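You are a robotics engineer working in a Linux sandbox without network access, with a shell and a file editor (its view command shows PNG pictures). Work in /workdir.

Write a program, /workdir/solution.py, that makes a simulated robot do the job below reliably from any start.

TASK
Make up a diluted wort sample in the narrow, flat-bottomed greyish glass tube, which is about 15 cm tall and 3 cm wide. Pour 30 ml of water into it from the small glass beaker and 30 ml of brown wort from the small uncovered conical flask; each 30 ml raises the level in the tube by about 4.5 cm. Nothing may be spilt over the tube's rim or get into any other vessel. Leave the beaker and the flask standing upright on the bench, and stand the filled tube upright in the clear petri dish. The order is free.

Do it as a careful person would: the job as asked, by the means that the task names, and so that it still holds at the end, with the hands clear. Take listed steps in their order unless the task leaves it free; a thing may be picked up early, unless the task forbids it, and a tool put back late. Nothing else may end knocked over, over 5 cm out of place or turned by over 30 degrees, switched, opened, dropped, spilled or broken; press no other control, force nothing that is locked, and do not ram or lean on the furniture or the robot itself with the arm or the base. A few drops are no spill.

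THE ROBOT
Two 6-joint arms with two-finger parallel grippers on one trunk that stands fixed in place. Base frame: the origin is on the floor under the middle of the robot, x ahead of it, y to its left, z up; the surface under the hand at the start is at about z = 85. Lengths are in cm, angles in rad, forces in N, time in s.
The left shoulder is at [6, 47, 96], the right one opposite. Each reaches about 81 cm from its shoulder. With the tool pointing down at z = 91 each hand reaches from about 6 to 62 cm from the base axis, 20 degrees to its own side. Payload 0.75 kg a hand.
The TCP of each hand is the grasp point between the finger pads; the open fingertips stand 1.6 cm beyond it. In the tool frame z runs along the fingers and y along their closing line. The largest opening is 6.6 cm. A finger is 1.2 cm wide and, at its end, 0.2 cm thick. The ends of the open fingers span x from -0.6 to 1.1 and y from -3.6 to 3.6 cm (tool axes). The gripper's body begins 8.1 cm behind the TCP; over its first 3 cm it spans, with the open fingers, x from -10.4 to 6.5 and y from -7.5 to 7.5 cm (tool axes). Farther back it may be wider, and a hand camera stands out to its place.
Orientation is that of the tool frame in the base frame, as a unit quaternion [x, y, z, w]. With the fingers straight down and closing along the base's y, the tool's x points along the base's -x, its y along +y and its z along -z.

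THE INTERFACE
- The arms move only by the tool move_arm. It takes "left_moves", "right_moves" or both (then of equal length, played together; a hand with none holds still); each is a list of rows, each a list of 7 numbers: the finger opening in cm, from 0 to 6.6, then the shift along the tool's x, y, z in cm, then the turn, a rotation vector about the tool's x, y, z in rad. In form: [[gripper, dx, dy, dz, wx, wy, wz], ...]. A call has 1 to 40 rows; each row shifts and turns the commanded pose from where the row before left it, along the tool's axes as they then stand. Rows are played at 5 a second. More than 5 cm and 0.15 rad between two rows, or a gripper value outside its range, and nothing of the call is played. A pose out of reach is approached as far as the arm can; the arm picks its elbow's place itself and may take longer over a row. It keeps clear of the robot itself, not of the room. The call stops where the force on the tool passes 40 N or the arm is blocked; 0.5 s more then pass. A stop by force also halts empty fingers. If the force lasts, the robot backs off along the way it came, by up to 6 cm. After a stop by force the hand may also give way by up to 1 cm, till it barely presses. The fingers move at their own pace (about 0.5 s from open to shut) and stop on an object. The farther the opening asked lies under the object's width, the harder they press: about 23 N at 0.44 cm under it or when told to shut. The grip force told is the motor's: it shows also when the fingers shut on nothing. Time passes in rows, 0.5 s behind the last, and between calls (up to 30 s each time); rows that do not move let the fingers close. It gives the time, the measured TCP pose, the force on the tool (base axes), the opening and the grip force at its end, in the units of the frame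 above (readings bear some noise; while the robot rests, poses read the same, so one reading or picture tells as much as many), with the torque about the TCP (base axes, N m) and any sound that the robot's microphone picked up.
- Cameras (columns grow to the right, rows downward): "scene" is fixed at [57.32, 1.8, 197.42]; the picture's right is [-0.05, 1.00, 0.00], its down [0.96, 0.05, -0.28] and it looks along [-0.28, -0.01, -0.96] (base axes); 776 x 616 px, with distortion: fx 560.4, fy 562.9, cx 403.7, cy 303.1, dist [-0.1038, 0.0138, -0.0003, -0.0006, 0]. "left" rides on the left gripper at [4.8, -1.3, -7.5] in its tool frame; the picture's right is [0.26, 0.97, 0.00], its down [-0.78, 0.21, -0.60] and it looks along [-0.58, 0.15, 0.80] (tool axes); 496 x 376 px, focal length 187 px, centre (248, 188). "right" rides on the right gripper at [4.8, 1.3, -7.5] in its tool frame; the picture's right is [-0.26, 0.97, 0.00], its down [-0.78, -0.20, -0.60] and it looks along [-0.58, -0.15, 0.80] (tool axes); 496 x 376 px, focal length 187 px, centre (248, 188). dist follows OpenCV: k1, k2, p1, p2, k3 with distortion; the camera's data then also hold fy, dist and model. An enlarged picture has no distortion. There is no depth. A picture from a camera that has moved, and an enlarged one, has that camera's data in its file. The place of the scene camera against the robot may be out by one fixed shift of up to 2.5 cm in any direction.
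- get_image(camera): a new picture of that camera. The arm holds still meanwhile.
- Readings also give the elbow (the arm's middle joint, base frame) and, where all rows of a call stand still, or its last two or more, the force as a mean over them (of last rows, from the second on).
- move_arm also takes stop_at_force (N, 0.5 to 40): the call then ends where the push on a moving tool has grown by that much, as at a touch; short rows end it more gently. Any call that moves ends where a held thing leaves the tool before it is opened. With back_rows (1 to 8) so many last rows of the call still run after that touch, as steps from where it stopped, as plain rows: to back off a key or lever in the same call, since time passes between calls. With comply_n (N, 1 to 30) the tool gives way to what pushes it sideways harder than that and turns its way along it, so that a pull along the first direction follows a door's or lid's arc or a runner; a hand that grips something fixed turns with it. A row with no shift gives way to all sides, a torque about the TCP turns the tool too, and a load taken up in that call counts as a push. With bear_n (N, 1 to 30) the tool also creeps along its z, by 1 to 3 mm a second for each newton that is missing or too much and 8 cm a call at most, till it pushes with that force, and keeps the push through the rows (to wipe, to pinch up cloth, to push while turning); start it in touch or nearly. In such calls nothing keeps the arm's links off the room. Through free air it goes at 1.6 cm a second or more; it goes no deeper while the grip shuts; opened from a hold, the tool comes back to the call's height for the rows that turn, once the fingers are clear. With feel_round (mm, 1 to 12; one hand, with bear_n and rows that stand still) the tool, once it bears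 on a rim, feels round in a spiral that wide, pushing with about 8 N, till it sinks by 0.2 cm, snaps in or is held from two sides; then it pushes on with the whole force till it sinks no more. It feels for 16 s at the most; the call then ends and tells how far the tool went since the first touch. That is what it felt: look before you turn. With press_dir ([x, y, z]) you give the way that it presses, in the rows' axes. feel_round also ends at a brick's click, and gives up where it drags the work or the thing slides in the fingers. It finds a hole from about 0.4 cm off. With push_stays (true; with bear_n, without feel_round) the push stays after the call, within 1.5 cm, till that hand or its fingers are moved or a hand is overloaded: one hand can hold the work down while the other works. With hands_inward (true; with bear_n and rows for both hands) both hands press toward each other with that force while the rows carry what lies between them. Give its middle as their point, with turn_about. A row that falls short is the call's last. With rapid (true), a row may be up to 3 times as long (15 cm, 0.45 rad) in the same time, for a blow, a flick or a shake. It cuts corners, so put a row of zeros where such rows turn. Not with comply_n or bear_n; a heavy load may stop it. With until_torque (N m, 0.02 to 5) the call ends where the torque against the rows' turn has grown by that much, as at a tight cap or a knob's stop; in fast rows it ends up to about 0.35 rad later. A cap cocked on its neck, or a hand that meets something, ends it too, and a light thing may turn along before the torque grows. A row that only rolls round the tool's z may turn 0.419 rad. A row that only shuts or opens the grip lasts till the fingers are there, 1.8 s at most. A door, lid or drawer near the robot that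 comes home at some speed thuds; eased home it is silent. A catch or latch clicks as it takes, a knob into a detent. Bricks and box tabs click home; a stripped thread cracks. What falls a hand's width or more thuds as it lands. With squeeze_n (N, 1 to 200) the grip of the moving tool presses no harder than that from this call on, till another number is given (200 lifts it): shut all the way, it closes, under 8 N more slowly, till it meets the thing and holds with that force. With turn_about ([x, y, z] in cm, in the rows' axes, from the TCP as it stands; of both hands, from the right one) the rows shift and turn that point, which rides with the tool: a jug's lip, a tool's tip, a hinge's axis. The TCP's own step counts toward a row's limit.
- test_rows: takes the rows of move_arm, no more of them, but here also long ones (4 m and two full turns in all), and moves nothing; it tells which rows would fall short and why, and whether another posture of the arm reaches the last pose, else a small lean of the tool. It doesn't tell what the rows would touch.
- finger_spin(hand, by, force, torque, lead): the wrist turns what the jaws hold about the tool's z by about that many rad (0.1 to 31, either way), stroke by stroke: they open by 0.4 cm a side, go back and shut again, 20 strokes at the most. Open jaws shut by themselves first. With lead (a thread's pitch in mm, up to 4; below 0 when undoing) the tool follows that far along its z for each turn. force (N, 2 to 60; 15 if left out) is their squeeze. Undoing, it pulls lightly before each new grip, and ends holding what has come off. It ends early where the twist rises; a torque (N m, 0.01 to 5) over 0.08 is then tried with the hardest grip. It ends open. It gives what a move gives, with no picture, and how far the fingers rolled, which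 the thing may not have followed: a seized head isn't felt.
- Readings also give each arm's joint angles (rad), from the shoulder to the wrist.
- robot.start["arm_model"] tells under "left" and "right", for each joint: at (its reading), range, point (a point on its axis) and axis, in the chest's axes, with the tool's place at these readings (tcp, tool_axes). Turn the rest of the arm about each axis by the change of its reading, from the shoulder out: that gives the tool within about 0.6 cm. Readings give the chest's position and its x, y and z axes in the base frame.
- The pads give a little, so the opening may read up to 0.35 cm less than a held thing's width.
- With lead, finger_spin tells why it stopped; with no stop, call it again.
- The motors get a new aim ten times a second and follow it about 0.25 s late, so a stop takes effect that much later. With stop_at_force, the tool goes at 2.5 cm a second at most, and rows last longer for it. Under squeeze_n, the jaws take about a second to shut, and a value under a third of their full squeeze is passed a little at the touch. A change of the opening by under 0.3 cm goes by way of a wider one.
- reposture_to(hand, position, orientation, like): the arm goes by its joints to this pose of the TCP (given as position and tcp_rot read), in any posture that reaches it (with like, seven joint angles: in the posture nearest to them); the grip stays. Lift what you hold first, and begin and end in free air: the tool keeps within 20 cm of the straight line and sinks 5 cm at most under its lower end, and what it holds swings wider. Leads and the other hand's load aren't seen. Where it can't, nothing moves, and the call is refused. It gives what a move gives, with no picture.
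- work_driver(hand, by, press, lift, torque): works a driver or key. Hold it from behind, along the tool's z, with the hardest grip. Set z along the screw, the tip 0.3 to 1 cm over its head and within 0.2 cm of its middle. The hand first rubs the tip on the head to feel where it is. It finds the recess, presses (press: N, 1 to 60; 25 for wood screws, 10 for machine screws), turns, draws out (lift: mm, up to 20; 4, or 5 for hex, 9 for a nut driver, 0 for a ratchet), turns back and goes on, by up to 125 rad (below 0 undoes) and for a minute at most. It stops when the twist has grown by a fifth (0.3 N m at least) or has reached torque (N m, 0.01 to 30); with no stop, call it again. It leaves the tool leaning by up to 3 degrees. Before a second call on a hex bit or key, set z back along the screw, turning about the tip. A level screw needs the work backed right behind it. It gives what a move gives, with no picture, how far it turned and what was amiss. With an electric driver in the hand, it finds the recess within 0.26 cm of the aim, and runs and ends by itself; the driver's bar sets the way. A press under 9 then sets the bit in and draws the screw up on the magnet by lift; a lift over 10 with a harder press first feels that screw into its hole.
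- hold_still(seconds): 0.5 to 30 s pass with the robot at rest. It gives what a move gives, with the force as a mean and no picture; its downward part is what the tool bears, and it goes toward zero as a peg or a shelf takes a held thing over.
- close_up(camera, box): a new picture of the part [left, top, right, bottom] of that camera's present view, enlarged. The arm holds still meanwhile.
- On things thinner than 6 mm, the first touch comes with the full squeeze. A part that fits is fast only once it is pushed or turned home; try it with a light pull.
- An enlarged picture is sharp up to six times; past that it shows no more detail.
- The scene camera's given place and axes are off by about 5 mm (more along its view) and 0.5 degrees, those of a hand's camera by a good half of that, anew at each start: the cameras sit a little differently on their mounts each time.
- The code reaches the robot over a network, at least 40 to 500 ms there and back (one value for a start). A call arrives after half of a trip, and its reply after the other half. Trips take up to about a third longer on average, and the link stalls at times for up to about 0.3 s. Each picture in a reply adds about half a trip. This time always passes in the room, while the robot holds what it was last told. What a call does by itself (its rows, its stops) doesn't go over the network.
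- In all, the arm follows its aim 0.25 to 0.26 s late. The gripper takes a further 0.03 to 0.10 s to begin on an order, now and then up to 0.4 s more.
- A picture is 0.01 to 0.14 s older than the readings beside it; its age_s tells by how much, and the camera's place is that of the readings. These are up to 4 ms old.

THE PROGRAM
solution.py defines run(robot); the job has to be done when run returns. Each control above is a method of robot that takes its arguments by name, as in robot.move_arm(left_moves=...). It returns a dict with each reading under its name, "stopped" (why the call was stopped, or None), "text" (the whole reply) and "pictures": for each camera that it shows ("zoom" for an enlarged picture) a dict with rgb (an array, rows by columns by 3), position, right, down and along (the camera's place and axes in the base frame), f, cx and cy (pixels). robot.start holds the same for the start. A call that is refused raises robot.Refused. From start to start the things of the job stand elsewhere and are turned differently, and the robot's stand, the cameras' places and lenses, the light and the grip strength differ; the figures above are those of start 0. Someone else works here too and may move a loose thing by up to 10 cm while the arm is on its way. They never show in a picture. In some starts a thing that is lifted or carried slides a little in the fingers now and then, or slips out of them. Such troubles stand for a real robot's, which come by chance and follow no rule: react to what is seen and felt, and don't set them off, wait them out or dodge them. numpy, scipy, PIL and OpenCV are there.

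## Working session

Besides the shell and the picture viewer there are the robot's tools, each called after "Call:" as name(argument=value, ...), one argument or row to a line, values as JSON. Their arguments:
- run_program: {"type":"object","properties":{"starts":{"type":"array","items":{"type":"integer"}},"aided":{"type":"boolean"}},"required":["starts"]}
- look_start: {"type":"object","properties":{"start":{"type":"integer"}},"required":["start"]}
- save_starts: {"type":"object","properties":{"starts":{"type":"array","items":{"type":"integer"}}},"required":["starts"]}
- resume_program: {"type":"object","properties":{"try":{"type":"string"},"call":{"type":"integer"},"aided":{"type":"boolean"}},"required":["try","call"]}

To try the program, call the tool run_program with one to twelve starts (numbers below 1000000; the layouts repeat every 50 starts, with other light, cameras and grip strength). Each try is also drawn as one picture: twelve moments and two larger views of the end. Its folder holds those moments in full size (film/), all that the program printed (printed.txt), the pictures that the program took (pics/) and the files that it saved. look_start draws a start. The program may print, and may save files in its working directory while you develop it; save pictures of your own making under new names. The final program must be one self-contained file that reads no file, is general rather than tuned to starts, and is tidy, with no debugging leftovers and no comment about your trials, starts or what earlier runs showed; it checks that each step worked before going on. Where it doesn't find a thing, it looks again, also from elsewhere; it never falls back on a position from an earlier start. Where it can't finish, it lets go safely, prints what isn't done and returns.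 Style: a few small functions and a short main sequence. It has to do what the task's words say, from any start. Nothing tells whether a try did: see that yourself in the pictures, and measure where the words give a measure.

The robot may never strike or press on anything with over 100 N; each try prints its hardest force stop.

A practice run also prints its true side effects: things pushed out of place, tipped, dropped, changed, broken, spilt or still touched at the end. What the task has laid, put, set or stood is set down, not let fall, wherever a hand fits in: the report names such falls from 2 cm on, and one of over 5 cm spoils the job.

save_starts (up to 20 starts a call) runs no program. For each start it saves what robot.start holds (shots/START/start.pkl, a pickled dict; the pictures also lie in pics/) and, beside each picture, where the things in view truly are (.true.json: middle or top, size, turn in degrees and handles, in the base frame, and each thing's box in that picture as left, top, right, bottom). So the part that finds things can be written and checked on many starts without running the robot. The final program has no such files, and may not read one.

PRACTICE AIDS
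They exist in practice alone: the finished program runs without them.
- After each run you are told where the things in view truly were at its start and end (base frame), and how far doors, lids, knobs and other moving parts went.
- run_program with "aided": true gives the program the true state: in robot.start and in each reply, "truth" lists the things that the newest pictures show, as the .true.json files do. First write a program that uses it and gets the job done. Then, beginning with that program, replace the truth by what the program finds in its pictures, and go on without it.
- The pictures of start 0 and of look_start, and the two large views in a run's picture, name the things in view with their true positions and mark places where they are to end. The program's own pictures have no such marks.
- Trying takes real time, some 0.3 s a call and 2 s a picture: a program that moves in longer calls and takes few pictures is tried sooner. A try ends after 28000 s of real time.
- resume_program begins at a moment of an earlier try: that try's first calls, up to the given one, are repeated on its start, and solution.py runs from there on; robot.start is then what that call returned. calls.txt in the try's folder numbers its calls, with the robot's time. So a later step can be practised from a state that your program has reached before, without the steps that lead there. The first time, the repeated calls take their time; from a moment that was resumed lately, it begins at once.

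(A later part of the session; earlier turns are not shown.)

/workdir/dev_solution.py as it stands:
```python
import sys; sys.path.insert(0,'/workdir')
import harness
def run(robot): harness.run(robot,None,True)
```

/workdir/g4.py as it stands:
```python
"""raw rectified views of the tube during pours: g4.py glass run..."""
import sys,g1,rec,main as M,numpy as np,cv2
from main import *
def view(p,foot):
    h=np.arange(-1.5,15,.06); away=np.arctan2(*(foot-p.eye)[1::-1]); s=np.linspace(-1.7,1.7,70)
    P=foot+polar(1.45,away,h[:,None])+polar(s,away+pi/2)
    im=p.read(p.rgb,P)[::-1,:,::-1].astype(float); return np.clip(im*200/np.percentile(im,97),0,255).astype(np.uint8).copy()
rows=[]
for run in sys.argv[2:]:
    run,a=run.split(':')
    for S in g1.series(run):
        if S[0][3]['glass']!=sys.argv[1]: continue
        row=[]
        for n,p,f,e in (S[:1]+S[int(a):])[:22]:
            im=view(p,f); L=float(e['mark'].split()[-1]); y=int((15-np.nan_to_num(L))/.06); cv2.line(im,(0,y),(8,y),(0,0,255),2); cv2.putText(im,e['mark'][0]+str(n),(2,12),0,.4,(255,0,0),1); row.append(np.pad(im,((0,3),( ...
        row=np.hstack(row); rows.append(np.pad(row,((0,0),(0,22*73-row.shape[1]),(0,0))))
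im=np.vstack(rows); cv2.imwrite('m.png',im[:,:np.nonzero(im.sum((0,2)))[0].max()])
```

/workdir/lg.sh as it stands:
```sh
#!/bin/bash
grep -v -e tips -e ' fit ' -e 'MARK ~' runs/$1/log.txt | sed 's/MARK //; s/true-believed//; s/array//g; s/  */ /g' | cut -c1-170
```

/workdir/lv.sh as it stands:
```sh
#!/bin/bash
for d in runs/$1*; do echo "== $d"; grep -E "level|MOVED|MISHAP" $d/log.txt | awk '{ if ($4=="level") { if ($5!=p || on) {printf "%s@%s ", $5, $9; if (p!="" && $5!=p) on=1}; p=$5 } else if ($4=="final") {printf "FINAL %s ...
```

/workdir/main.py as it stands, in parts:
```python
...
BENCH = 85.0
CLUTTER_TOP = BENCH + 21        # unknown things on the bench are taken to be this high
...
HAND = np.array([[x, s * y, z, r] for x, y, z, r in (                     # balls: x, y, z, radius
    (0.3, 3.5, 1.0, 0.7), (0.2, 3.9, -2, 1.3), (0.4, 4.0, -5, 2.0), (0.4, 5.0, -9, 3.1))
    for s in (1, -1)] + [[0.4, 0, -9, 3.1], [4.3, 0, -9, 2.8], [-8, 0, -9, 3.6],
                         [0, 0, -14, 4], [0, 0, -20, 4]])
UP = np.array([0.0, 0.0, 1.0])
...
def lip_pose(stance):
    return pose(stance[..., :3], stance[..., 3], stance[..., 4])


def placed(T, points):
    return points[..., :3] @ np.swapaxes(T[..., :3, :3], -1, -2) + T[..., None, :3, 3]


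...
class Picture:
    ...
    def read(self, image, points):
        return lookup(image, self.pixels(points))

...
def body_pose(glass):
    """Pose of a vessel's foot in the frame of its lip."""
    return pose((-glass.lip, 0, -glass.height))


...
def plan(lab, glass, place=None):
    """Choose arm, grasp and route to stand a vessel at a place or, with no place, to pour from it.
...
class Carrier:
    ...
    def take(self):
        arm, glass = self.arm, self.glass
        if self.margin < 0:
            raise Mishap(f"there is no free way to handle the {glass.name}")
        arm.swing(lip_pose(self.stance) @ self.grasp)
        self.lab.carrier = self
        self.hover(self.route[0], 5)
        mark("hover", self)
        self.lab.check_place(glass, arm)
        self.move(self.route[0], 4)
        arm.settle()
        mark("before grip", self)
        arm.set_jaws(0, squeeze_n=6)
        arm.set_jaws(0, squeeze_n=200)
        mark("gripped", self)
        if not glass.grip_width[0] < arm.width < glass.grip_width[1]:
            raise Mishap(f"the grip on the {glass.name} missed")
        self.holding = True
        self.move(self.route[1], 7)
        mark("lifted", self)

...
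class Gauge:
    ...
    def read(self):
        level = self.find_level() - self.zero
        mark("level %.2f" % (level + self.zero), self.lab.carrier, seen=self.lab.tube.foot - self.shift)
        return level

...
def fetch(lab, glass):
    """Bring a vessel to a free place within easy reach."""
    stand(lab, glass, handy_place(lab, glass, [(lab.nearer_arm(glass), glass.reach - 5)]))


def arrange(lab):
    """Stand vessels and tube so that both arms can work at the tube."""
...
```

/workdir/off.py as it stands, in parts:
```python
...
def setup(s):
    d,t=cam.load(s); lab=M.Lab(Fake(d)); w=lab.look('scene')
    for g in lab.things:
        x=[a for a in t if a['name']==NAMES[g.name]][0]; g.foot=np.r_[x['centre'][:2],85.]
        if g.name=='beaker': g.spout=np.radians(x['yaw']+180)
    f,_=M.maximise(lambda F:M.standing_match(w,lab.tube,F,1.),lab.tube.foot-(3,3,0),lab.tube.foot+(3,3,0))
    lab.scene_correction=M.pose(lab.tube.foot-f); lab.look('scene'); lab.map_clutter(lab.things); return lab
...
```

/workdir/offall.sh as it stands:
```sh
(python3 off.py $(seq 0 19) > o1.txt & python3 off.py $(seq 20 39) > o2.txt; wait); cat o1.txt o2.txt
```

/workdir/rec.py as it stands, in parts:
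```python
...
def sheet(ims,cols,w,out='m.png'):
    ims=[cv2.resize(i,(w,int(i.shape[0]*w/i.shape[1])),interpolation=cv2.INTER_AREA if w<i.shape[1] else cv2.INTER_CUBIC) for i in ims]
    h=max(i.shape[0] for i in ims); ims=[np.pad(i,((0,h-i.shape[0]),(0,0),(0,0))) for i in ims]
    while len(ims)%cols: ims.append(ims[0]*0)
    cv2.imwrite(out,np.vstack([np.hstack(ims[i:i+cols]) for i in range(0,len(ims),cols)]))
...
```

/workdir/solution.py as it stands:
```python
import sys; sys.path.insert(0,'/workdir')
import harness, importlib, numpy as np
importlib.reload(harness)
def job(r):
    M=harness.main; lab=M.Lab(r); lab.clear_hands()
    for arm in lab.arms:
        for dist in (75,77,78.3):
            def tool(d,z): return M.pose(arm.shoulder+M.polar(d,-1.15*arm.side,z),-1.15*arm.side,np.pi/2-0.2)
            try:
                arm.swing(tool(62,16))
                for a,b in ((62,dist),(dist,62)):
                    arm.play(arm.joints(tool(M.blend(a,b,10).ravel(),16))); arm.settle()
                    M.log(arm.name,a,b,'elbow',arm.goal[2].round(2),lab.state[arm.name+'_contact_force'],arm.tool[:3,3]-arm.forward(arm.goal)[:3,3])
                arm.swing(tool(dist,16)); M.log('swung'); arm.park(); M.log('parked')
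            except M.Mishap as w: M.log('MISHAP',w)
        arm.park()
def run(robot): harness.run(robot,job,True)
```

Call:
run_program(
  starts=[59],
  aided=true,
)

```text
start 59: the program ran to its end; ended at 86 s after 14 calls; force stops 0; side effects: none; picture: runs/020_start59/film.png
truly, at the start (base frame, cm): small beaker middle [36.6, -8.6, 89.8], turned -150.0 degrees; comparison tube middle [51.5, 7.0, 92.5], turned 124.0 degrees; culture bench top [55.0, -35.0, 85.0], turned -180.0 degrees; small wort flask middle [46.9, 20.7, 92.1], turned -84.0 degrees; petri dish middle [54.4, -15.8, 85.7], turned -63.0 degrees; paper cover middle [47.2, 48.0, 101.0], turned -177.0 degrees; paper cover middle [35.5, 64.6, 101.3], turned -177.0 degrees; paper cover middle [47.1, 59.5, 100.9], turned -155.0 degrees; paper cover middle [39.3, 37.3, 89.3], turned 180.0 degrees; large wort flask middle [47.2, 48.0, 93.8], turned -177.0 degrees; thin glass rod middle [56.9, -60.8, 109.2], turned 180.0 degrees; large wort flask middle [35.5, 64.6, 93.8], turned -177.0 degrees; large water flask middle [47.1, 59.5, 93.8], turned -155.0 degrees; indicator flask middle [56.4, -61.0, 104.5], turned 180.0 degrees; paper cover middle [47.4, 72.5, 100.9], turned -157.0 degrees; hot plate dial middle [44.4, -68.5, 93.1], turned to 0.0 degrees (shut 0.0, open 270.0)
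truly, at the end (base frame, cm): small beaker middle [36.6, -8.6, 89.8], turned -150.0 degrees; comparison tube middle [51.5, 7.0, 92.5], turned 124.0 degrees; culture bench top [55.0, -35.0, 85.0], turned -180.0 degrees; small wort flask middle [46.9, 20.7, 92.1], turned -84.0 degrees; petri dish middle [54.4, -15.8, 85.7], turned -63.0 degrees; paper cover middle [39.3, 37.3, 89.3], turned 180.0 degrees; paper cover middle [47.2, 48.0, 101.0], turned -177.0 degrees
truly, parts that move: hot plate dial turns from 0 (shut) to 270 (open) degrees: 0 at the start, 0 to 0 on the way, 0 at the end; bath power button slides from 0 (shut) to 2 (open) mm: -0 at the start, -0 to -0 on the way, -0 at the end; bath temperature dial turns from 0 (shut) to 300 (open) degrees: 0 at the start, 0 to 0 on the way, 0 at the end
```

```bash
cd /workdir && cut -c1-400 runs/020_start59/log.txt; cat runs/020_start59/printed.txt
```

```text
#4 t=22 move_arm TEXT ['left hand out of reach, approached as far as the arm can: row 24 (row 24: joint 4, 6 at its end (1 is at the shoulder); short by 1.0 cm and 0.035 rad)'] None
#4 t=22 MISHAP the left hand fell short
#5 t=30 move_arm TEXT ['left hand out of reach, approached as far as the arm can: row 35 (row 35: joint 4, 6 at its end (1 is at the shoulder); short by 2.8 cm and 0.052 rad)'] None
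#5 t=30 MISHAP the left hand fell short
#6 t=35 move_arm TEXT ['left hand out of reach, approached as far as the arm can: row 22 (row 22: joint 4, 6 at its end (1 is at the shoulder); short by 2.0 cm and 0.035 rad)'] None
#6 t=35 MISHAP the left hand fell short
#10 t=62 move_arm TEXT ['right hand out of reach, approached as far as the arm can: row 25 (row 25: joint 4, 6 at its end (1 is at the shoulder); short by 0.8 cm and 0.035 rad)'] None
#10 t=62 MISHAP the right hand fell short
#11 t=70 move_arm TEXT ['right hand out of reach, approached as far as the arm can: row 37 (row 37: joint 4, 6 at its end (1 is at the shoulder); short by 1.9 cm and 0.052 rad)'] None
#11 t=70 MISHAP the right hand fell short
#12 t=74 move_arm TEXT ['right hand out of reach, approached as far as the arm can: row 16 (row 16: joint 4, 6 at its end (1 is at the shoulder); short by 1.7 cm and 0.035 rad)'] None
#12 t=74 MISHAP the right hand fell short
#14 t=86 END cpu 0 {'beaker': ([36.6, -8.6, 89.8], 0), 'tube': ([51.5, 7.0, 92.5], 0), 'flask': ([46.9, 20.7, 92.1], 0), 'dish': ([54.4, -15.8, 85.7], 0)}
```

```bash
cd /workdir && sed -i 's/(75,77,78.3)/(71.5,73.3,74.5)/; s/np.pi\/2-0.2/np.pi\/2+0.4/; s/,16))/,12))/g' solution.py && (bash offall.sh > /tmp/off.txt 2>&1 &)
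```

```text
(no output)
```

Call:
run_program(
  starts=[59],
  aided=true,
)

```text
start 59: the program ran to its end; ended at 268 s after 98 calls; force stops 1, the hardest at 40 N; side effects: none; picture: runs/021_start59/film.png
truly, at the start (base frame, cm): small beaker middle [36.6, -8.6, 89.8], turned -150.0 degrees; comparison tube middle [51.5, 7.0, 92.5], turned 124.0 degrees; culture bench top [55.0, -35.0, 85.0], turned -180.0 degrees; small wort flask middle [46.9, 20.7, 92.1], turned -84.0 degrees; petri dish middle [54.4, -15.8, 85.7], turned -63.0 degrees; paper cover middle [47.2, 48.0, 101.0], turned -177.0 degrees; paper cover middle [35.5, 64.6, 101.3], turned -177.0 degrees; paper cover middle [47.1, 59.5, 100.9], turned -155.0 degrees; paper cover middle [39.3, 37.3, 89.3], turned 180.0 degrees; large wort flask middle [47.2, 48.0, 93.8], turned -177.0 degrees; thin glass rod middle [56.9, -60.8, 109.2], turned 180.0 degrees; large wort flask middle [35.5, 64.6, 93.8], turned -177.0 degrees; large water flask middle [47.1, 59.5, 93.8], turned -155.0 degrees; indicator flask middle [56.4, -61.0, 104.5], turned 180.0 degrees; paper cover middle [47.4, 72.5, 100.9], turned -157.0 degrees; hot plate dial middle [44.4, -68.5, 93.1], turned to 0.0 degrees (shut 0.0, open 270.0)
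truly, at the end (base frame, cm): small beaker middle [36.6, -8.6, 89.8], turned -150.0 degrees; comparison tube middle [51.5, 7.0, 92.5], turned 124.0 degrees; culture bench top [55.0, -35.0, 85.0], turned -180.0 degrees; small wort flask middle [46.9, 20.7, 92.1], turned -84.0 degrees; petri dish middle [54.4, -15.8, 85.7], turned -63.0 degrees; paper cover middle [39.3, 37.3, 89.3], turned 180.0 degrees; paper cover middle [47.2, 48.0, 101.0], turned -177.0 degrees
truly, parts that move: hot plate dial turns from 0 (shut) to 270 (open) degrees: 0 at the start, 0 to 0 on the way, 0 at the end; bath power button slides from 0 (shut) to 2 (open) mm: -0 at the start, -0 to -0 on the way, -0 at the end; bath temperature dial turns from 0 (shut) to 300 (open) degrees: 0 at the start, 0 to 0 on the way, 0 at the end; second bench drawer slides from 0 (shut) to 360 (open) mm: 30 at the start, 30 to 30 on the way, 30 at the end
```

```bash
cd /workdir && cut -c1-260 runs/021_start59/log.txt; cat runs/021_start59/printed.txt
```

```text
#5 t=20 left 62 71.5 elbow 0.72 [-9.9, 21.0, -6.6] [ 0.   -0.04 -0.12]
#7 t=23 left 71.5 62 elbow 1.32 [7.9, -18.3, -0.1] [-0.03  0.01 -0.12]
#9 t=35 swung
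#11 t=44 parked
#18 t=59 left 62 73.3 elbow 0.54 [3.0, -6.0, -4.0] [ 0.06  0.07 -0.05]
#22 t=64 left 73.3 62 elbow 1.32 [-5.3, 15.9, -3.9] [ 0.11 -0.04  0.07]
#24 t=76 swung
#26 t=85 parked
#33 t=100 left 62 74.5 elbow 0.38 [9.3, -19.5, -0.5] [ 0.03 -0.02 -0.29]
#36 t=105 left 74.5 62 elbow 1.32 [-7.5, 14.8, -3.6] [0.   0.06 0.09]
#38 t=116 swung
#40 t=126 parked
#47 t=141 right 62 71.5 elbow 0.72 [6.6, 10.8, -3.5] [-0.08  0.09  0.07]
#50 t=145 right 71.5 62 elbow 1.32 [3.4, 7.2, -2.7] [-0.09 -0.06  0.04]
#52 t=156 swung
#54 t=166 parked
#61 t=180 right 62 73.3 elbow 0.54 [17.6, 33.5, 4.3] [-0.11  0.02 -0.04]
#65 t=186 right 73.3 62 elbow 1.32 [-7.0, -17.1, -3.5] [0.02 0.01 0.15]
#67 t=197 swung
#69 t=207 parked
#76 t=221 right 62 74.5 elbow 0.38 [-2.5, -8.9, -8.2] [ 0.09  0.01 -0.48]
#77 t=223 move_arm TEXT ['stopped in row 3 (right hand): the force on the tool passed its limit at 40 N (the readings are from after the stop); the commanded pose is now the measured one'] stopped in row 3 (right hand): the force on the tool passed its limit a
#77 t=223 INCH [ 1.15  1.03  0.42 -0.02  0.53  0.02]
#94 t=245 right 74.5 62 elbow 1.32 [-4.3, -6.5, 1.6] [0.02 0.01 0.15]
#96 t=258 swung
#98 t=268 parked
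#98 t=268 END cpu 1 {'beaker': ([36.6, -8.6, 89.8], 0), 'tube': ([51.5, 7.0, 92.5], 0), 'flask': ([46.9, 20.7, 92.1], 0), 'dish': ([54.4, -15.8, 85.7], 0)}
```

```bash
cd /workdir && cp dev_solution.py solution.py; while pgrep -f "off.py" >/dev/null 2>&1 && [ ! -s /tmp/off.txt ]; do sleep 5; done; cat /tmp/off.txt
```

```text
0 St [45 10] 1.15|tl|fl|w-0.2|bl-1 [1.2 2.6 5.6 5.5] -0.77|w1.7|tr
1 St [48 -9] 0.85|tr|fl|w0.7|br-1 [1 -0.5 17 11.1] -0.95 g0=0.3 g1=0.7|Sb [47 -28] 1.18|br|br|w-0.7|tr
2 Sb [38 8] 0.97|bl|St [36 21] 1.15|fl+1 [0.3 -1.7 12.6 11.9] -0.75 g0=0.3 g1=0.6|w-0.1|bl-1 [1.5 2 7.8 6.5] -0.3|w1.7|tl
3 St [35 0] 0.95|tl|fl|w0.6|br-1 [1.2 -0.7 5.5 5.5] -0.29|w-1.1|tl
4 Sb [43 -30] 1.2|br|St [39 -5] 1.18|tr|fl|w0.8|br|w-1.1|tr
5 Sb [47 -21] 1.16|br|St [42 -7] 1.16|tl+1 [0.7 0.3 15.6 9.4] -1.06 g1=-0.0|fl+1 [0.3 -0.8 16.3 17 ] -0.31 g1=0.5|w1.0|br+1 [1.1 1.5 17 10.2] -0.93 g0=0.6|w1.8|tl-1 [0.2 0 7.5 5.5] -1.34 e1=0.5 g1=0.5 e2=0.5 g2=0.4
6 St [47 -9] 0.97|tr|fr|w1.4|br-1 [1.1 1.5 5.5 7.4] -0.61 g1=0.6|w-0.4|tr
7 St [36 -17] 0.85|tl|fl|w1.0|br|w-1.0|tr-1 [0.2 -0.1 12.5 5.9] -0.3
8 St [40 -1] 0.76|tl|fl|w0.5|br-1 [1.2 0.3 15.3 5.5] -1.19 g0=0.1|Sb [50 -30] 1.16|br|br-1 [1.1 1.1 16.7 5.5] -0.29|w-1.1|tr
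9 St [48 -9] 0.83|tr|fl+1 [0.2 -1.2 17 14.8] -0.44 g3=0.6|w0.5|br-1 [1.1 1.5 7.8 6.5] -0.48|w-0.3|tr
10 Sb [42 12] 0.92|bl-1 [1.1 0.1 5.5 15.3] -0.33|St [40 1] 0.79|tl|fl|w0.6|bl-1 [1 0.3 17 7.7] -0.82|w-1.6|tl-1 [0.2 0.3 9.7 7.1] -1.89 e1=0.3 g1=0.5 e2=0.3 g2=0.3
11 Sb [46 -27] 1.19|br|St [43 -8] 1.17|tl|fl|w0.8|br|w-0.9|tr
12 St [46 -9] 1.0|tl|fl|w0.7|br-1 [1 -0.8 16.2 13.1] -1.92 g0=-0.1 g1=0.7|Sb [42 -26] 1.19|br|br|w-0.9|tr
13 St [47 -9] 0.97|tr|fl+1 [0.2 -1.4 14.4 13 ] -0.4 g3=0.6|w0.5|br+1 [1.4 0.9 5.5 5.5] -1.55 e0=0.5 e1=0.4 e2=0.4|Sb [42 -29] 1.2|br|br|w-0.9|tr
14 Sb [37 6] 0.8|bl-1 [1 0.7 5.5 15.3] -1.83 e0=0.2 e1=0.2|St [39 19] 1.17|tl|fl|w-0.2|bl|w0.4|tr+1 [0.3 -1 5.7 15.7] -0.59 g0=0.5
15 Sb [42 -23] 1.19|br|St [39 -5] 1.18|tl|fl|w0.7|br-1 [1.3 3.5 11.1 5.5] -0.26|w-1.1|tr
16 St [34 11] 1.2|tl|fl|w-1.2|bl|w1.0|tl
17 St [35 20] 1.09|tl|fl+1 [0.3 -1.9 8.2 6.8] -0.7 g0=0.4 g1=0.6|w0.5|bl|w1.1|tl
18 St [35 -16] 0.95|tl|fl|w1.0|br|w-1.1|tr
19 Sb [42 -30] 1.2|br|St [39 -5] 1.18|tr|fl|w0.7|br|w-1.1|tr
20 Sb [42 -25] 1.2|br|St [39 -4] 1.18|tl|fl|w0.8|br|w-1.1|tr
21 St [36 -15] 1.03|tr|fl|w1.0|br-1 [1.5 1.1 5.5 5.6] -0.54 g0=0.4|Sb [47 -21] 0.99|br|br|w-0.9|tr
22 Sb [42 -24] 1.19|br|St [39 -5] 1.18|tl|fl|w0.8|br|w-1.1|tr
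23 St [47 15] 1.16|tl|fl+1 [0.3 -0.2 8.8 17 ] -0.39 g2=0.6|w-0.2|bl-1 [1.3 -0.6 5.5 5.5] -0.43|w1.7|tl-1 [0.2 -0.7 5.9 8 ] -1.34 g0=0.5 e1=0.6 g1=0.5 e2=0.6 g2=0.5
24 St [38 -3] 1.17|tl-1 [0.9 -0.7 5.7 7.5] -0.41 g0=0.6|fl|w0.8|br|w-1.1|tr
25 St [36 -1] 1.1|tl|fl|w0.7|br+1 [1 0.3 17 10 ] -0.62|w1.3|tl
26 St [44 -9] 1.16|tl|fl|w0.6|br-1 [1.2 2.4 6.8 9.9] -0.67 g1=0.6|w-0.8|tr
27 Sb [46 -30] 1.19|br+1 [1.1 -0.5 5.6 16.2] -0.33|St [43 -8] 1.17|tl|fl|w0.8|br|w-1.1|tr
28 St [45 -9] 1.14|tl|fl|w0.7|br+1 [1.3 -0.8 16.2 5.5] -0.54|w-1.7|tr-1 [0.2 -0.7 8.7 6.4] -0.33
29 St [36 -16] 0.88|tr|fl|w1.0|br+1 [1.5 -1 6 9.2] -0.66 g0=0.7|w2.0 A=0.7|tr
30 St [39 4] 1.17|fl+1 [0.2 -1.6 14.5 6.5] -0.44 g0=0.7 g1=0.5|w0.5|bl-1 [1.9 -0.9 11 12.7] -1.7 g0=-0.1 e1=0.7 g1=0.6|Sb [38 8] 0.92|bl|bl|w1.1|tr+1 [0.3 -0.6 5.9 13.3] -0.71 e0=0.6 g0=0.6 e1=0.6 g1=0.6
31 Sb [41 12] 1.15|bl|St [35 1] 1.08|tl|fl|w0.7|bl|w1.1|tr
32 St [35 0] 1.0|tl|fl|w0.6|br+1 [1 1.2 17 10.2] -1.7 g0=0.0 g1=0.6|Sb [41 -27] 1.2|br|br-1 [1.2 3.4 11.5 5.5] -0.36|w-1.1|tl-1 [0.3 0.2 11.8 5.5] -0.34
33 St [48 -9] 0.85|tl|fl+1 [0.2 -1.5 10.6 13.5] -0.52 g1=0.5 g3=0.6|w0.5|br-1 [1 0.7 17 10.4] -0.46|w-0.5|tr
34 St [44 16] 1.17|tl|fl+1 [0.3 -1.8 16.9 12.8] -0.54 g1=0.3|w-0.1|bl|w0.3|tl+1 [0.2 0.1 14.5 7.2] -1.51 e1=0.5 g1=0.4 e2=0.5 g2=0.4
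35 St [36 -1] 1.1|tl|fl|w0.8|br-1 [1.2 2.9 6.8 5.5] -0.29|w-1.1|tr
36 Sb [44 -30] 1.18|br|St [39 -4] 1.18|tl|fl|w0.8|br|w-1.1|tl-1 [0.2 0.3 15.8 5.5] -1.17 e1=0.6 g1=0.4 e2=0.6 g2=0.4
37 Sb [44 18] 1.14|bl-1 [1.1 0.3 5.5 15 ] -0.31|St [41 5] 1.14|tl|fl+1 [0.2 -1.9 6.9 16.2] -0.41 g0=0.6 g1=0.6|w0.7|bl-1 [1 -0.4 16.8 10.2] -0.68|w-1.6|tr
38 St [42 -11] 1.16|tr|fl|w0.8|br-1 [1.9 -1 5.6 5.5] -0.41|w-1.5|tr
39 St [36 -16] 0.98|tr|fl|w1.0|br+1 [1 1.8 5.5 14.9] -0.8 e0=0.6 e1=0.6|w1.6|tr
```

```bash
cd /workdir && cat > off2.py <<'E'
import sys,numpy as np,main as M,off
from main import *
def report(lab,c,tag):
    g=c.glass; radii,heights=np.transpose(g.profile); h=np.linspace(radii[0]/2,g.height-radii[-1]/2,5); R=np.r_[HAND[:,3],1.1*np.interp(h,heights,radii)]
    o=[]
    for leg,(a,b) in enumerate(zip(c.route,c.route[1:])):
        lips=lip_pose(np.linspace(a,b,30)); B=np.concatenate([placed(lips@c.grasp,HAND),placed(lips@body_pose(g),np.outer(h,UP))],-2)
        z=B[...,2]; w=lab.wide['scene']
        G={'clutter':np.maximum(np.maximum(w.read(lab.clutter,B),w.read(lab.clutter,B*(1,1,0)+BENCH*UP)),z-CLUTTER_TOP)-R}
        for t in lab.things:
            if t not in(g,lab.dish) and not(t is lab.tube and leg>1):
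                r,hh=np.transpose(t.profile); G[t.name]=np.maximum(norm((B-t.foot)[...,:2],axis=-1)-np.interp(z-BENCH,hh,r),z-BENCH-t.height)-R
        for k,v in G.items():
            if v.min()<0.7: i=np.unravel_index(v.argmin(),v.shape); o.append(f'leg{leg} {k} {v.min():.1f} t={i[0]} ball{i[1]} {B[i].round()}')
    if o: print('  ',tag,g.name,c.arm.name,'m=%.2f'%c.margin,g.foot[:2].round(),'; '.join(o),flush=True)
for s in map(int,sys.argv[1:]):
    lab=off.setup(s); print(s,{g.name:tuple(g.foot[:2].round().astype(int).tolist()) for g in lab.things})
    def stand(lab,g,P):
        if norm(P-g.foot)>2.5:
            c=M.plan(lab,g,P); report(lab,c,'stand'); g.foot=P
            if g.spout is not None: g.spout+=c.route[-1,3]-c.route[0,3]
    M.stand=stand; M.arrange(lab)
    for g in (lab.flask,lab.beaker):
        if M.plan(lab,g).margin<(.15 if g.spout is None else .5): M.fetch(lab,g)
        report(lab,M.plan(lab,g),'pour')
    stand(lab,lab.tube,lab.dish.foot)
E
(python3 off2.py 5 5 2 17 > o1.txt & python3 off2.py 34 10 36 30 > o2.txt; wait); cat o1.txt o2.txt
```

```text
5 {'flask': (46, 34), 'beaker': (46, -7), 'dish': (70, 9), 'tube': (38, 20)}
   stand tube left m=0.01 [38. 20.] leg1 clutter -1.9 t=7 ball13 [ 39.  13. 101.]
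   pour flask left m=0.37 [46. 34.] leg1 clutter -0.3 t=17 ball13 [ 48.  19. 108.]
   stand tube left m=0.43 [42. -6.] leg1 clutter 0.4 t=29 ball6 [ 61.  15. 103.]; leg2 clutter 0.1 t=29 ball12 [ 50.  11. 100.]
5 {'flask': (46, 34), 'beaker': (46, -7), 'dish': (70, 9), 'tube': (38, 20)}
   stand tube left m=0.01 [38. 20.] leg1 clutter -1.9 t=7 ball13 [ 39.  13. 101.]
   pour flask left m=0.46 [46. 34.] leg1 clutter 0.1 t=16 ball13 [ 49.  19. 107.]
   stand tube left m=0.37 [42. -6.] leg1 clutter 0.4 t=29 ball6 [ 61.  15. 104.]; leg2 clutter -0.1 t=28 ball12 [ 50.  11. 100.]
2 {'flask': (49, 40), 'beaker': (38, 3), 'dish': (54, 3), 'tube': (41, 20)}
   pour flask left m=0.22 [49. 40.] leg0 clutter -0.7 t=0 ball7 [52. 31. 99.]; leg0 tube -0.7 t=0 ball12 [ 46.  21. 102.]; leg1 clutter 0.5 t=25 ball13 [ 46.  36. 106.]
17 {'flask': (47, 26), 'beaker': (39, 8), 'dish': (46, -12), 'tube': (47, 14)}
   pour flask left m=0.31 [47. 26.] leg0 tube -0.3 t=0 ball6 [ 39.  19. 100.]
34 {'flask': (54, 43), 'beaker': (38, 4), 'dish': (70, 9), 'tube': (40, 14)}
   pour flask left m=0.33 [54. 43.] leg1 clutter -0.4 t=8 ball13 [ 50.  40. 101.]
   stand tube left m=0.44 [44. 16.] leg1 clutter 0.2 t=29 ball6 [ 61.  15. 104.]; leg2 clutter 0.2 t=0 ball6 [ 61.  15. 104.]
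10 {'flask': (44, 36), 'beaker': (51, 4), 'dish': (70, 10), 'tube': (53, 18)}
   stand tube left m=0.30 [40. 22.] leg1 clutter -0.2 t=20 ball0 [ 61.  17. 102.]; leg2 clutter -0.4 t=22 ball6 [61. 15. 99.]
36 {'flask': (39, 22), 'beaker': (51, -8), 'dish': (64, 4), 'tube': (44, 9)}
30 {'flask': (49, 42), 'beaker': (48, 14), 'dish': (55, -11), 'tube': (38, 20)}
   pour flask left m=0.50 [49. 42.] leg1 clutter 0.4 t=8 ball13 [45. 41. 99.]
   stand tube right m=0.55 [38. 20.] leg0 beaker 0.6 t=0 ball7 [36. 10. 98.]; leg1 beaker 0.6 t=9 ball13 [43. 10. 94.]
```

```bash
cd /workdir && sed -i 's/if self.margin < 0:/if self.margin < -0.15:/' main.py && python3 - <<'E'
import off,numpy as np,cv2,rec
ims=[]
for s in (5,2):
    lab=off.setup(s); im=lab.wide['scene'].rgb[...,::-1].copy(); m=lab.clutter<1; im[m]=im[m]*.6+np.array([0,0,100]); ims.append(im[280:520,300:700])
rec.sheet(ims,2,750)
E
```

```text
(no output)
```

View /workdir/m.png

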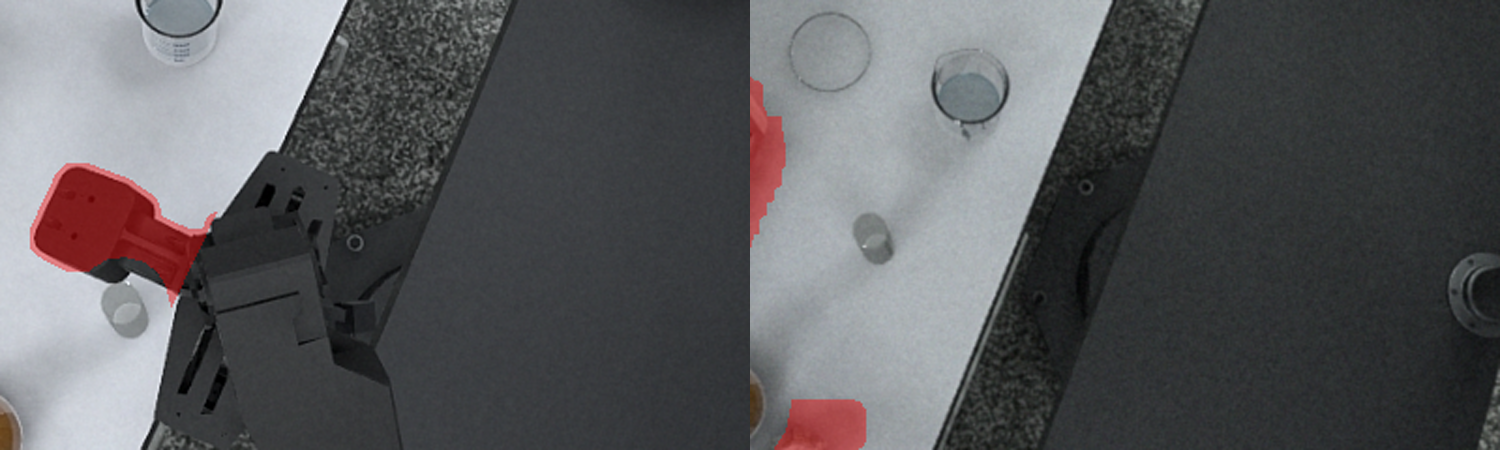

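```bash
cd /workdir && cmp dev_solution.py solution.py && grep -n "self.margin <" main.py && cp main.py main_v7.py
```

```text
861:        if self.margin < -0.15:
```

Call:
run_program(
  starts=[10,59,56,5],
  aided=true,
)

```text
start 10: the program ran to its end; ended at 532 s after 294 calls; force stops 0; side effects: none; picture: runs/022_start10/film.png
truly, at the start (base frame, cm): small beaker middle [50.8, 4.0, 89.8], turned 169.0 degrees; comparison tube middle [53.0, 17.6, 92.5], turned 15.0 degrees; culture bench top [60.0, -25.0, 85.0], turned -180.0 degrees; small wort flask middle [44.0, 36.4, 92.1], turned 24.0 degrees; petri dish middle [70.0, 10.1, 85.7], turned 176.0 degrees; paper cover middle [52.2, 58.0, 101.0], turned -177.0 degrees; paper cover middle [44.3, 47.3, 89.3], turned 180.0 degrees; hot plate dial middle [49.4, -58.5, 93.1], turned to 0.0 degrees (shut 0.0, open 270.0); paper cover middle [40.5, 74.6, 101.3], turned -177.0 degrees; thin glass rod middle [61.9, -50.8, 109.2], turned 180.0 degrees; indicator flask middle [61.4, -51.0, 104.5], turned 180.0 degrees; paper cover middle [52.1, 69.5, 100.9], turned -155.0 degrees; large wort flask middle [52.2, 58.0, 93.8], turned -177.0 degrees; large wort flask middle [40.5, 74.6, 93.8], turned -177.0 degrees; large water flask middle [52.1, 69.5, 93.8], turned -155.0 degrees; bath temperature dial middle [59.7, 27.4, 94.9], turned to 0.0 degrees (shut 0.0, open 300.0)
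truly, at the end (base frame, cm): small beaker middle [42.3, 12.4, 89.8], turned -174.0 degrees; comparison tube middle [69.6, 9.7, 92.9], turned 55.0 degrees; culture bench top [60.0, -25.0, 85.0], turned -180.0 degrees; small wort flask middle [44.2, 35.9, 92.1], turned 24.0 degrees; petri dish middle [70.0, 10.1, 85.7], turned 176.0 degrees
truly, parts that move: hot plate dial turns from 0 (shut) to 270 (open) degrees: 0 at the start, 0 to 0 on the way, 0 at the end; bath temperature dial turns from 0 (shut) to 300 (open) degrees: 0 at the start, 0 to 0 on the way, 0 at the end; bath power button slides from 0 (shut) to 2 (open) mm: -0 at the start, -0 to -0 on the way, -0 at the end; third bench drawer slides from 0 (shut) to 360 (open) mm: 0 at the start, 0 to 0 on the way, 0 at the end; second bench drawer slides from 0 (shut) to 360 (open) mm: 30 at the start, 30 to 30 on the way, 30 at the end
Done: the tube stands in the dish, filled to 9.6 cm.

start 59: the program ran to its end; ended at 417 s after 257 calls; force stops 0; side effects: none; picture: runs/022_start59/film.png
truly, at the start (base frame, cm): small beaker middle [36.6, -8.6, 89.8], turned -150.0 degrees; comparison tube middle [51.5, 7.0, 92.5], turned 124.0 degrees; culture bench top [55.0, -35.0, 85.0], turned -180.0 degrees; small wort flask middle [46.9, 20.7, 92.1], turned -84.0 degrees; petri dish middle [54.4, -15.8, 85.7], turned -63.0 degrees; paper cover middle [47.2, 48.0, 101.0], turned -177.0 degrees; paper cover middle [35.5, 64.6, 101.3], turned -177.0 degrees; paper cover middle [47.1, 59.5, 100.9], turned -155.0 degrees; paper cover middle [39.3, 37.3, 89.3], turned 180.0 degrees; large wort flask middle [47.2, 48.0, 93.8], turned -177.0 degrees; thin glass rod middle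 [56.9, -60.8, 109.2], turned 180.0 degrees; large wort flask middle [35.5, 64.6, 93.8], turned -177.0 degrees; large water flask middle [47.1, 59.5, 93.8], turned -155.0 degrees; indicator flask middle [56.4, -61.0, 104.5], turned 180.0 degrees; paper cover middle [47.4, 72.5, 100.9], turned -157.0 degrees; hot plate dial middle [44.4, -68.5, 93.1], turned to 0.0 degrees (shut 0.0, open 270.0)
truly, at the end (base frame, cm): small beaker middle [37.0, -7.9, 89.8], turned -150.0 degrees; comparison tube middle [54.7, -15.6, 92.9], turned 63.0 degrees; culture bench top [55.0, -35.0, 85.0], turned -180.0 degrees; small wort flask middle [46.6, 21.8, 92.1], turned -83.0 degrees; petri dish middle [54.4, -15.8, 85.7], turned -63.0 degrees; paper cover middle [39.3, 37.3, 89.3], turned 180.0 degrees; paper cover middle [47.2, 48.0, 101.0], turned -177.0 degrees
truly, parts that move: hot plate dial turns from 0 (shut) to 270 (open) degrees: 0 at the start, 0 to 0 on the way, 0 at the end; bath power button slides from 0 (shut) to 2 (open) mm: -0 at the start, -0 to -0 on the way, -0 at the end; bath temperature dial turns from 0 (shut) to 300 (open) degrees: 0 at the start, 0 to 0 on the way, 0 at the end; second bench drawer slides from 0 (shut) to 360 (open) mm: 30 at the start, 30 to 30 on the way, 30 at the end
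Done: the tube stands in the dish, filled to 9.3 cm.

start 56: the program ran to its end; ended at 493 s after 270 calls; force stops 0; side effects: none; picture: runs/022_start56/film.png
truly, at the start (base frame, cm): small beaker middle [35.1, -6.0, 89.8], turned -151.0 degrees; comparison tube middle [51.0, 2.7, 92.5], turned -19.0 degrees; culture bench top [55.0, -40.0, 85.0], turned -180.0 degrees; small wort flask middle [44.1, 13.5, 92.1], turned -92.0 degrees; petri dish middle [65.6, -15.3, 85.7], turned 163.0 degrees; paper cover middle [35.5, 59.6, 101.3], turned -177.0 degrees; paper cover middle [47.2, 43.0, 101.0], turned -177.0 degrees; paper cover middle [47.1, 54.5, 100.9], turned -155.0 degrees; large wort flask middle [35.5, 59.6, 93.8], turned -177.0 degrees; paper cover middle [47.4, 67.5, 100.9], turned -157.0 degrees; large wort flask middle [47.2, 43.0, 93.8], turned -177.0 degrees; large water flask middle [47.1, 54.5, 93.8], turned -155.0 degrees; paper cover middle [39.3, 32.3, 89.3], turned 180.0 degrees; large water flask middle [47.4, 67.5, 93.8], turned -157.0 degrees; bath lid middle [64.8, 47.1, 104.4], turned -160.0 degrees; bath ring middle [64.8, 47.1, 103.2], turned -180.0 degrees
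truly, at the end (base frame, cm): small beaker middle [34.8, -6.3, 89.8], turned -149.0 degrees; comparison tube middle [65.5, -15.5, 92.9], turned -33.0 degrees; culture bench top [55.0, -40.0, 85.0], turned -180.0 degrees; small wort flask middle [44.0, 13.6, 92.1], turned -91.0 degrees; petri dish middle [65.6, -15.3, 85.7], turned 163.0 degrees; paper cover middle [39.3, 32.3, 89.3], turned 180.0 degrees; paper cover middle [47.2, 43.0, 101.0], turned -177.0 degrees; paper cover middle [35.5, 59.6, 101.3], turned -177.0 degrees
truly, parts that move: bath power button slides from 0 (shut) to 2 (open) mm: -0 at the start, -0 to -0 on the way, -0 at the end; bath temperature dial turns from 0 (shut) to 300 (open) degrees: 0 at the start, 0 to 0 on the way, 0 at the end; second bench drawer slides from 0 (shut) to 360 (open) mm: 30 at the start, 30 to 30 on the way, 30 at the end
Done: the tube stands in the dish, filled to 9.6 cm.

start 5: the program ran to its end; ended at 524 s after 347 calls; force stops 0; side effects: none; picture: runs/022_start5/film.png
truly, at the start (base frame, cm): small beaker middle [46.1, -6.6, 89.8], turned 102.0 degrees; comparison tube middle [38.5, 19.5, 92.5], turned 173.0 degrees; culture bench top [60.0, -25.0, 85.0], turned -180.0 degrees; small wort flask middle [46.1, 34.4, 92.1], turned 98.0 degrees; petri dish middle [69.5, 8.7, 85.7], turned -85.0 degrees; hot plate dial middle [49.4, -58.5, 93.1], turned to 0.0 degrees (shut 0.0, open 270.0); thin glass rod middle [61.9, -50.8, 109.2], turned 180.0 degrees; indicator flask middle [61.4, -51.0, 104.5], turned 180.0 degrees; bath power button middle [60.4, 21.7, 95.2], slid to -0.0 (shut 0.0, open 0.2); bath temperature dial middle [59.7, 27.4, 94.9], turned to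 0.0 degrees (shut 0.0, open 300.0); hot plate middle [61.7, -52.5, 90.0], turned 180.0 degrees; bath lid middle [69.8, 26.9, 104.4], turned -132.0 degrees; bath ring middle [69.8, 26.9, 103.2], turned -180.0 degrees; paper cover middle [44.3, 47.3, 89.3], turned 180.0 degrees
truly, at the end (base frame, cm): small beaker middle [46.8, -19.6, 89.8], turned 60.0 degrees; comparison tube middle [69.2, 8.1, 92.9], turned -158.0 degrees; culture bench top [60.0, -25.0, 85.0], turned -180.0 degrees; small wort flask middle [46.1, 33.1, 92.1], turned 99.0 degrees; petri dish middle [69.5, 8.7, 85.7], turned -85.0 degrees
truly, parts that move: hot plate dial turns from 0 (shut) to 270 (open) degrees: 0 at the start, 0 to 0 on the way, 0 at the end; bath power button slides from 0 (shut) to 2 (open) mm: -0 at the start, -0 to -0 on the way, -0 at the end; bath temperature dial turns from 0 (shut) to 300 (open) degrees: 0 at the start, 0 to 0 on the way, 0 at the end; third bench drawer slides from 0 (shut) to 360 (open) mm: 0 at the start, 0 to 0 on the way, 0 at the end; fourth bench drawer slides from 0 (shut) to 360 (open) mm: 0 at the start, 0 to 0 on the way, 0 at the end; second bench drawer slides from 0 (shut) to 360 (open) mm: 30 at the start, 30 to 30 on the way, 30 at the end
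Mishap: stopped in row 5 (left hand): the arm was blocked (hand on something outside); the commanded pose is now the measured one
Done: the tube stands in the dish, filled to 9.2 cm.
```

```bash
cd /workdir && ./lv.sh 022; ./lg.sh 022_start5 | grep -B8 -A5 TEXT; grep -h surface runs/022*/log.txt | awk '{printf "%s ",$4}'; echo; grep -h "MARK down" runs/022*/log.txt | awk '{printf "%s%s ",$5,$6}'; python3 g4.py beaker 022_start10:1 022_start59:1 022_start56:1 022_start5:1
```

```text
== runs/022_start10
0.30@71.0 0.75@83.8 1.50@84.2 2.30@84.6 3.00@85.2 3.70@85.6 4.45@85.6 4.75@71.0 4.80@70.8 FINAL 4.80
4.70@55.8 6.75@55.9 6.70@55.8 FINAL 6.70
8.55@55.8 8.65@55.8 FINAL 8.65
9.45@55.9 FINAL 9.45
== runs/022_start5
0.30@71.4 1.10@85.4 1.35@85.4 1.65@85.9 2.20@86.3 2.85@87.1 3.45@87.1 3.95@87.1 4.10@87.0 4.15@87.4 4.50@71.2 4.50@71.1 FINAL 4.50
4.55@56.1 4.50@56.1 6.35@55.8 6.35@55.9 FINAL 6.35
8.20@56.2 FINAL 8.20
9.20@56.4 FINAL 9.20
#291 t=426 MISHAP stopped in row 5 (left hand): the arm was blocked (hand on something outside); the commanded pose is now the measured one
== runs/022_start56
0.30@71.1 0.90@84.3 1.70@84.4 2.50@85.1 3.05@85.5 3.55@85.8 4.10@85.8 4.40@85.8 4.70@72.3 4.75@72.2 FINAL 4.75
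4.65@55.7 6.10@55.5 6.10@55.4 FINAL 6.10
8.50@55.8 FINAL 8.50
9.45@56.3 9.50@56.2 FINAL 9.50
== runs/022_start59
0.30@71.3 0.75@83.2 0.70@83.8 1.50@84.4 2.05@84.5 2.45@84.8 3.10@85.3 3.80@85.7 4.25@85.9 4.70@71.6 4.70@71.5 FINAL 4.70
4.65@55.5 4.70@55.4 6.55@56.2 6.55@56.0 FINAL 6.55
8.70@56.0 FINAL 8.70
9.30@56.3 FINAL 9.30
#263 t=379 released beaker w=6.60 tilt 0.8 true 0 [-0.47 0.64 0.28] lag [0.12 0.01 0.3 ]
#271 t=390 survey [('flask', ([ 0.97, -1.01])), ('beaker', ([ 0.45, -0.9 ])), ('dish', ([ 0.45, -1.19])), ('tube', ([ 0.66, -0.77]))]
#271 t=390 plan tube left 1 [ 0.17 -1.9 0.15 16.82 7.36] -1.78 [1.34 2.39 0.39 0.55 0.39 0.23]
#275 t=406 hover tube w=6.60 tilt 0.2 true 0 [-0.64 0.67 -4.89] lag [-0.01 0.08 -0.11]
#278 t=408 before grip tube w=6.60 tilt 0.0 true 0 [-0.71 0.73 -0.08] lag [0.05 0.04 0.08]
#280 t=411 gripped tube w=2.73 tilt 0.2 true 1 [-0.63 0.86 0.02] lag [ 0.05 0.01 -0.02]
#281 t=414 lifted tube w=2.65 tilt 0.8 true 1 [-0.96 0.73 -2.04] lag [ 0.12 -0.11 -0.88]
#290 t=424 held tube w=2.60 tilt 5.1 true 4 [-0.99 1.06 -1.73] lag [-0.09 -0.07 1.02]
#291 t=426 move_arm TEXT ['stopped in row 5 (left hand): the arm was blocked (hand on something outside); the commanded pose is now the measured one'] stopped in row 5 (l
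#291 t=426 MISHAP stopped in row 5 (left hand): the arm was blocked (hand on something outside); the commanded pose is now the measured one
#296 t=435 held tube w=2.60 tilt 0.0 true 2 [-0.83 0.85 -2.06] lag [-0.03 0.02 0.16]
#303 t=444 down -0.5 tube w=2.60 tilt 2.5 true 2 [-0.89 0.97 -2.07] lag [ 0.17 -0.06 2.57]
#306 t=448 released tube w=6.60 tilt 0.6 true 0 [-0.65 0.57 0.3 ] lag [0.14 0.1 0.2 ]
#314 t=460 survey [('flask', ([ 0.96, -0.99])), ('beaker', ([ 0.45, -0.91])), ('dish', ([ 0.47, -1.22])), ('tube', ([ 0.6 , -0.81]))]
0.91 0.92 0.65 0.67 0.49 0.75 0.78 0.78 0.91 0.94 0.54 0.54 0.66 0.66 0.63 0.66 0.97 0.98 0.55 0.77 0.72 0.82 0.82 0.79 0.97 0.97 0.53 0.42 0.72 0.72 0.75 0.78 
-0.5beaker -0.5tube -0.5flask -0.5beaker -0.5tube -0.5beaker -0.5tube -0.5flask -0.5beaker -0.5tube -0.5tube -0.5tube -0.5flask -0.5beaker -0.5tube -0.5tube -0.5flask -0.5beaker -0.5tube 
```

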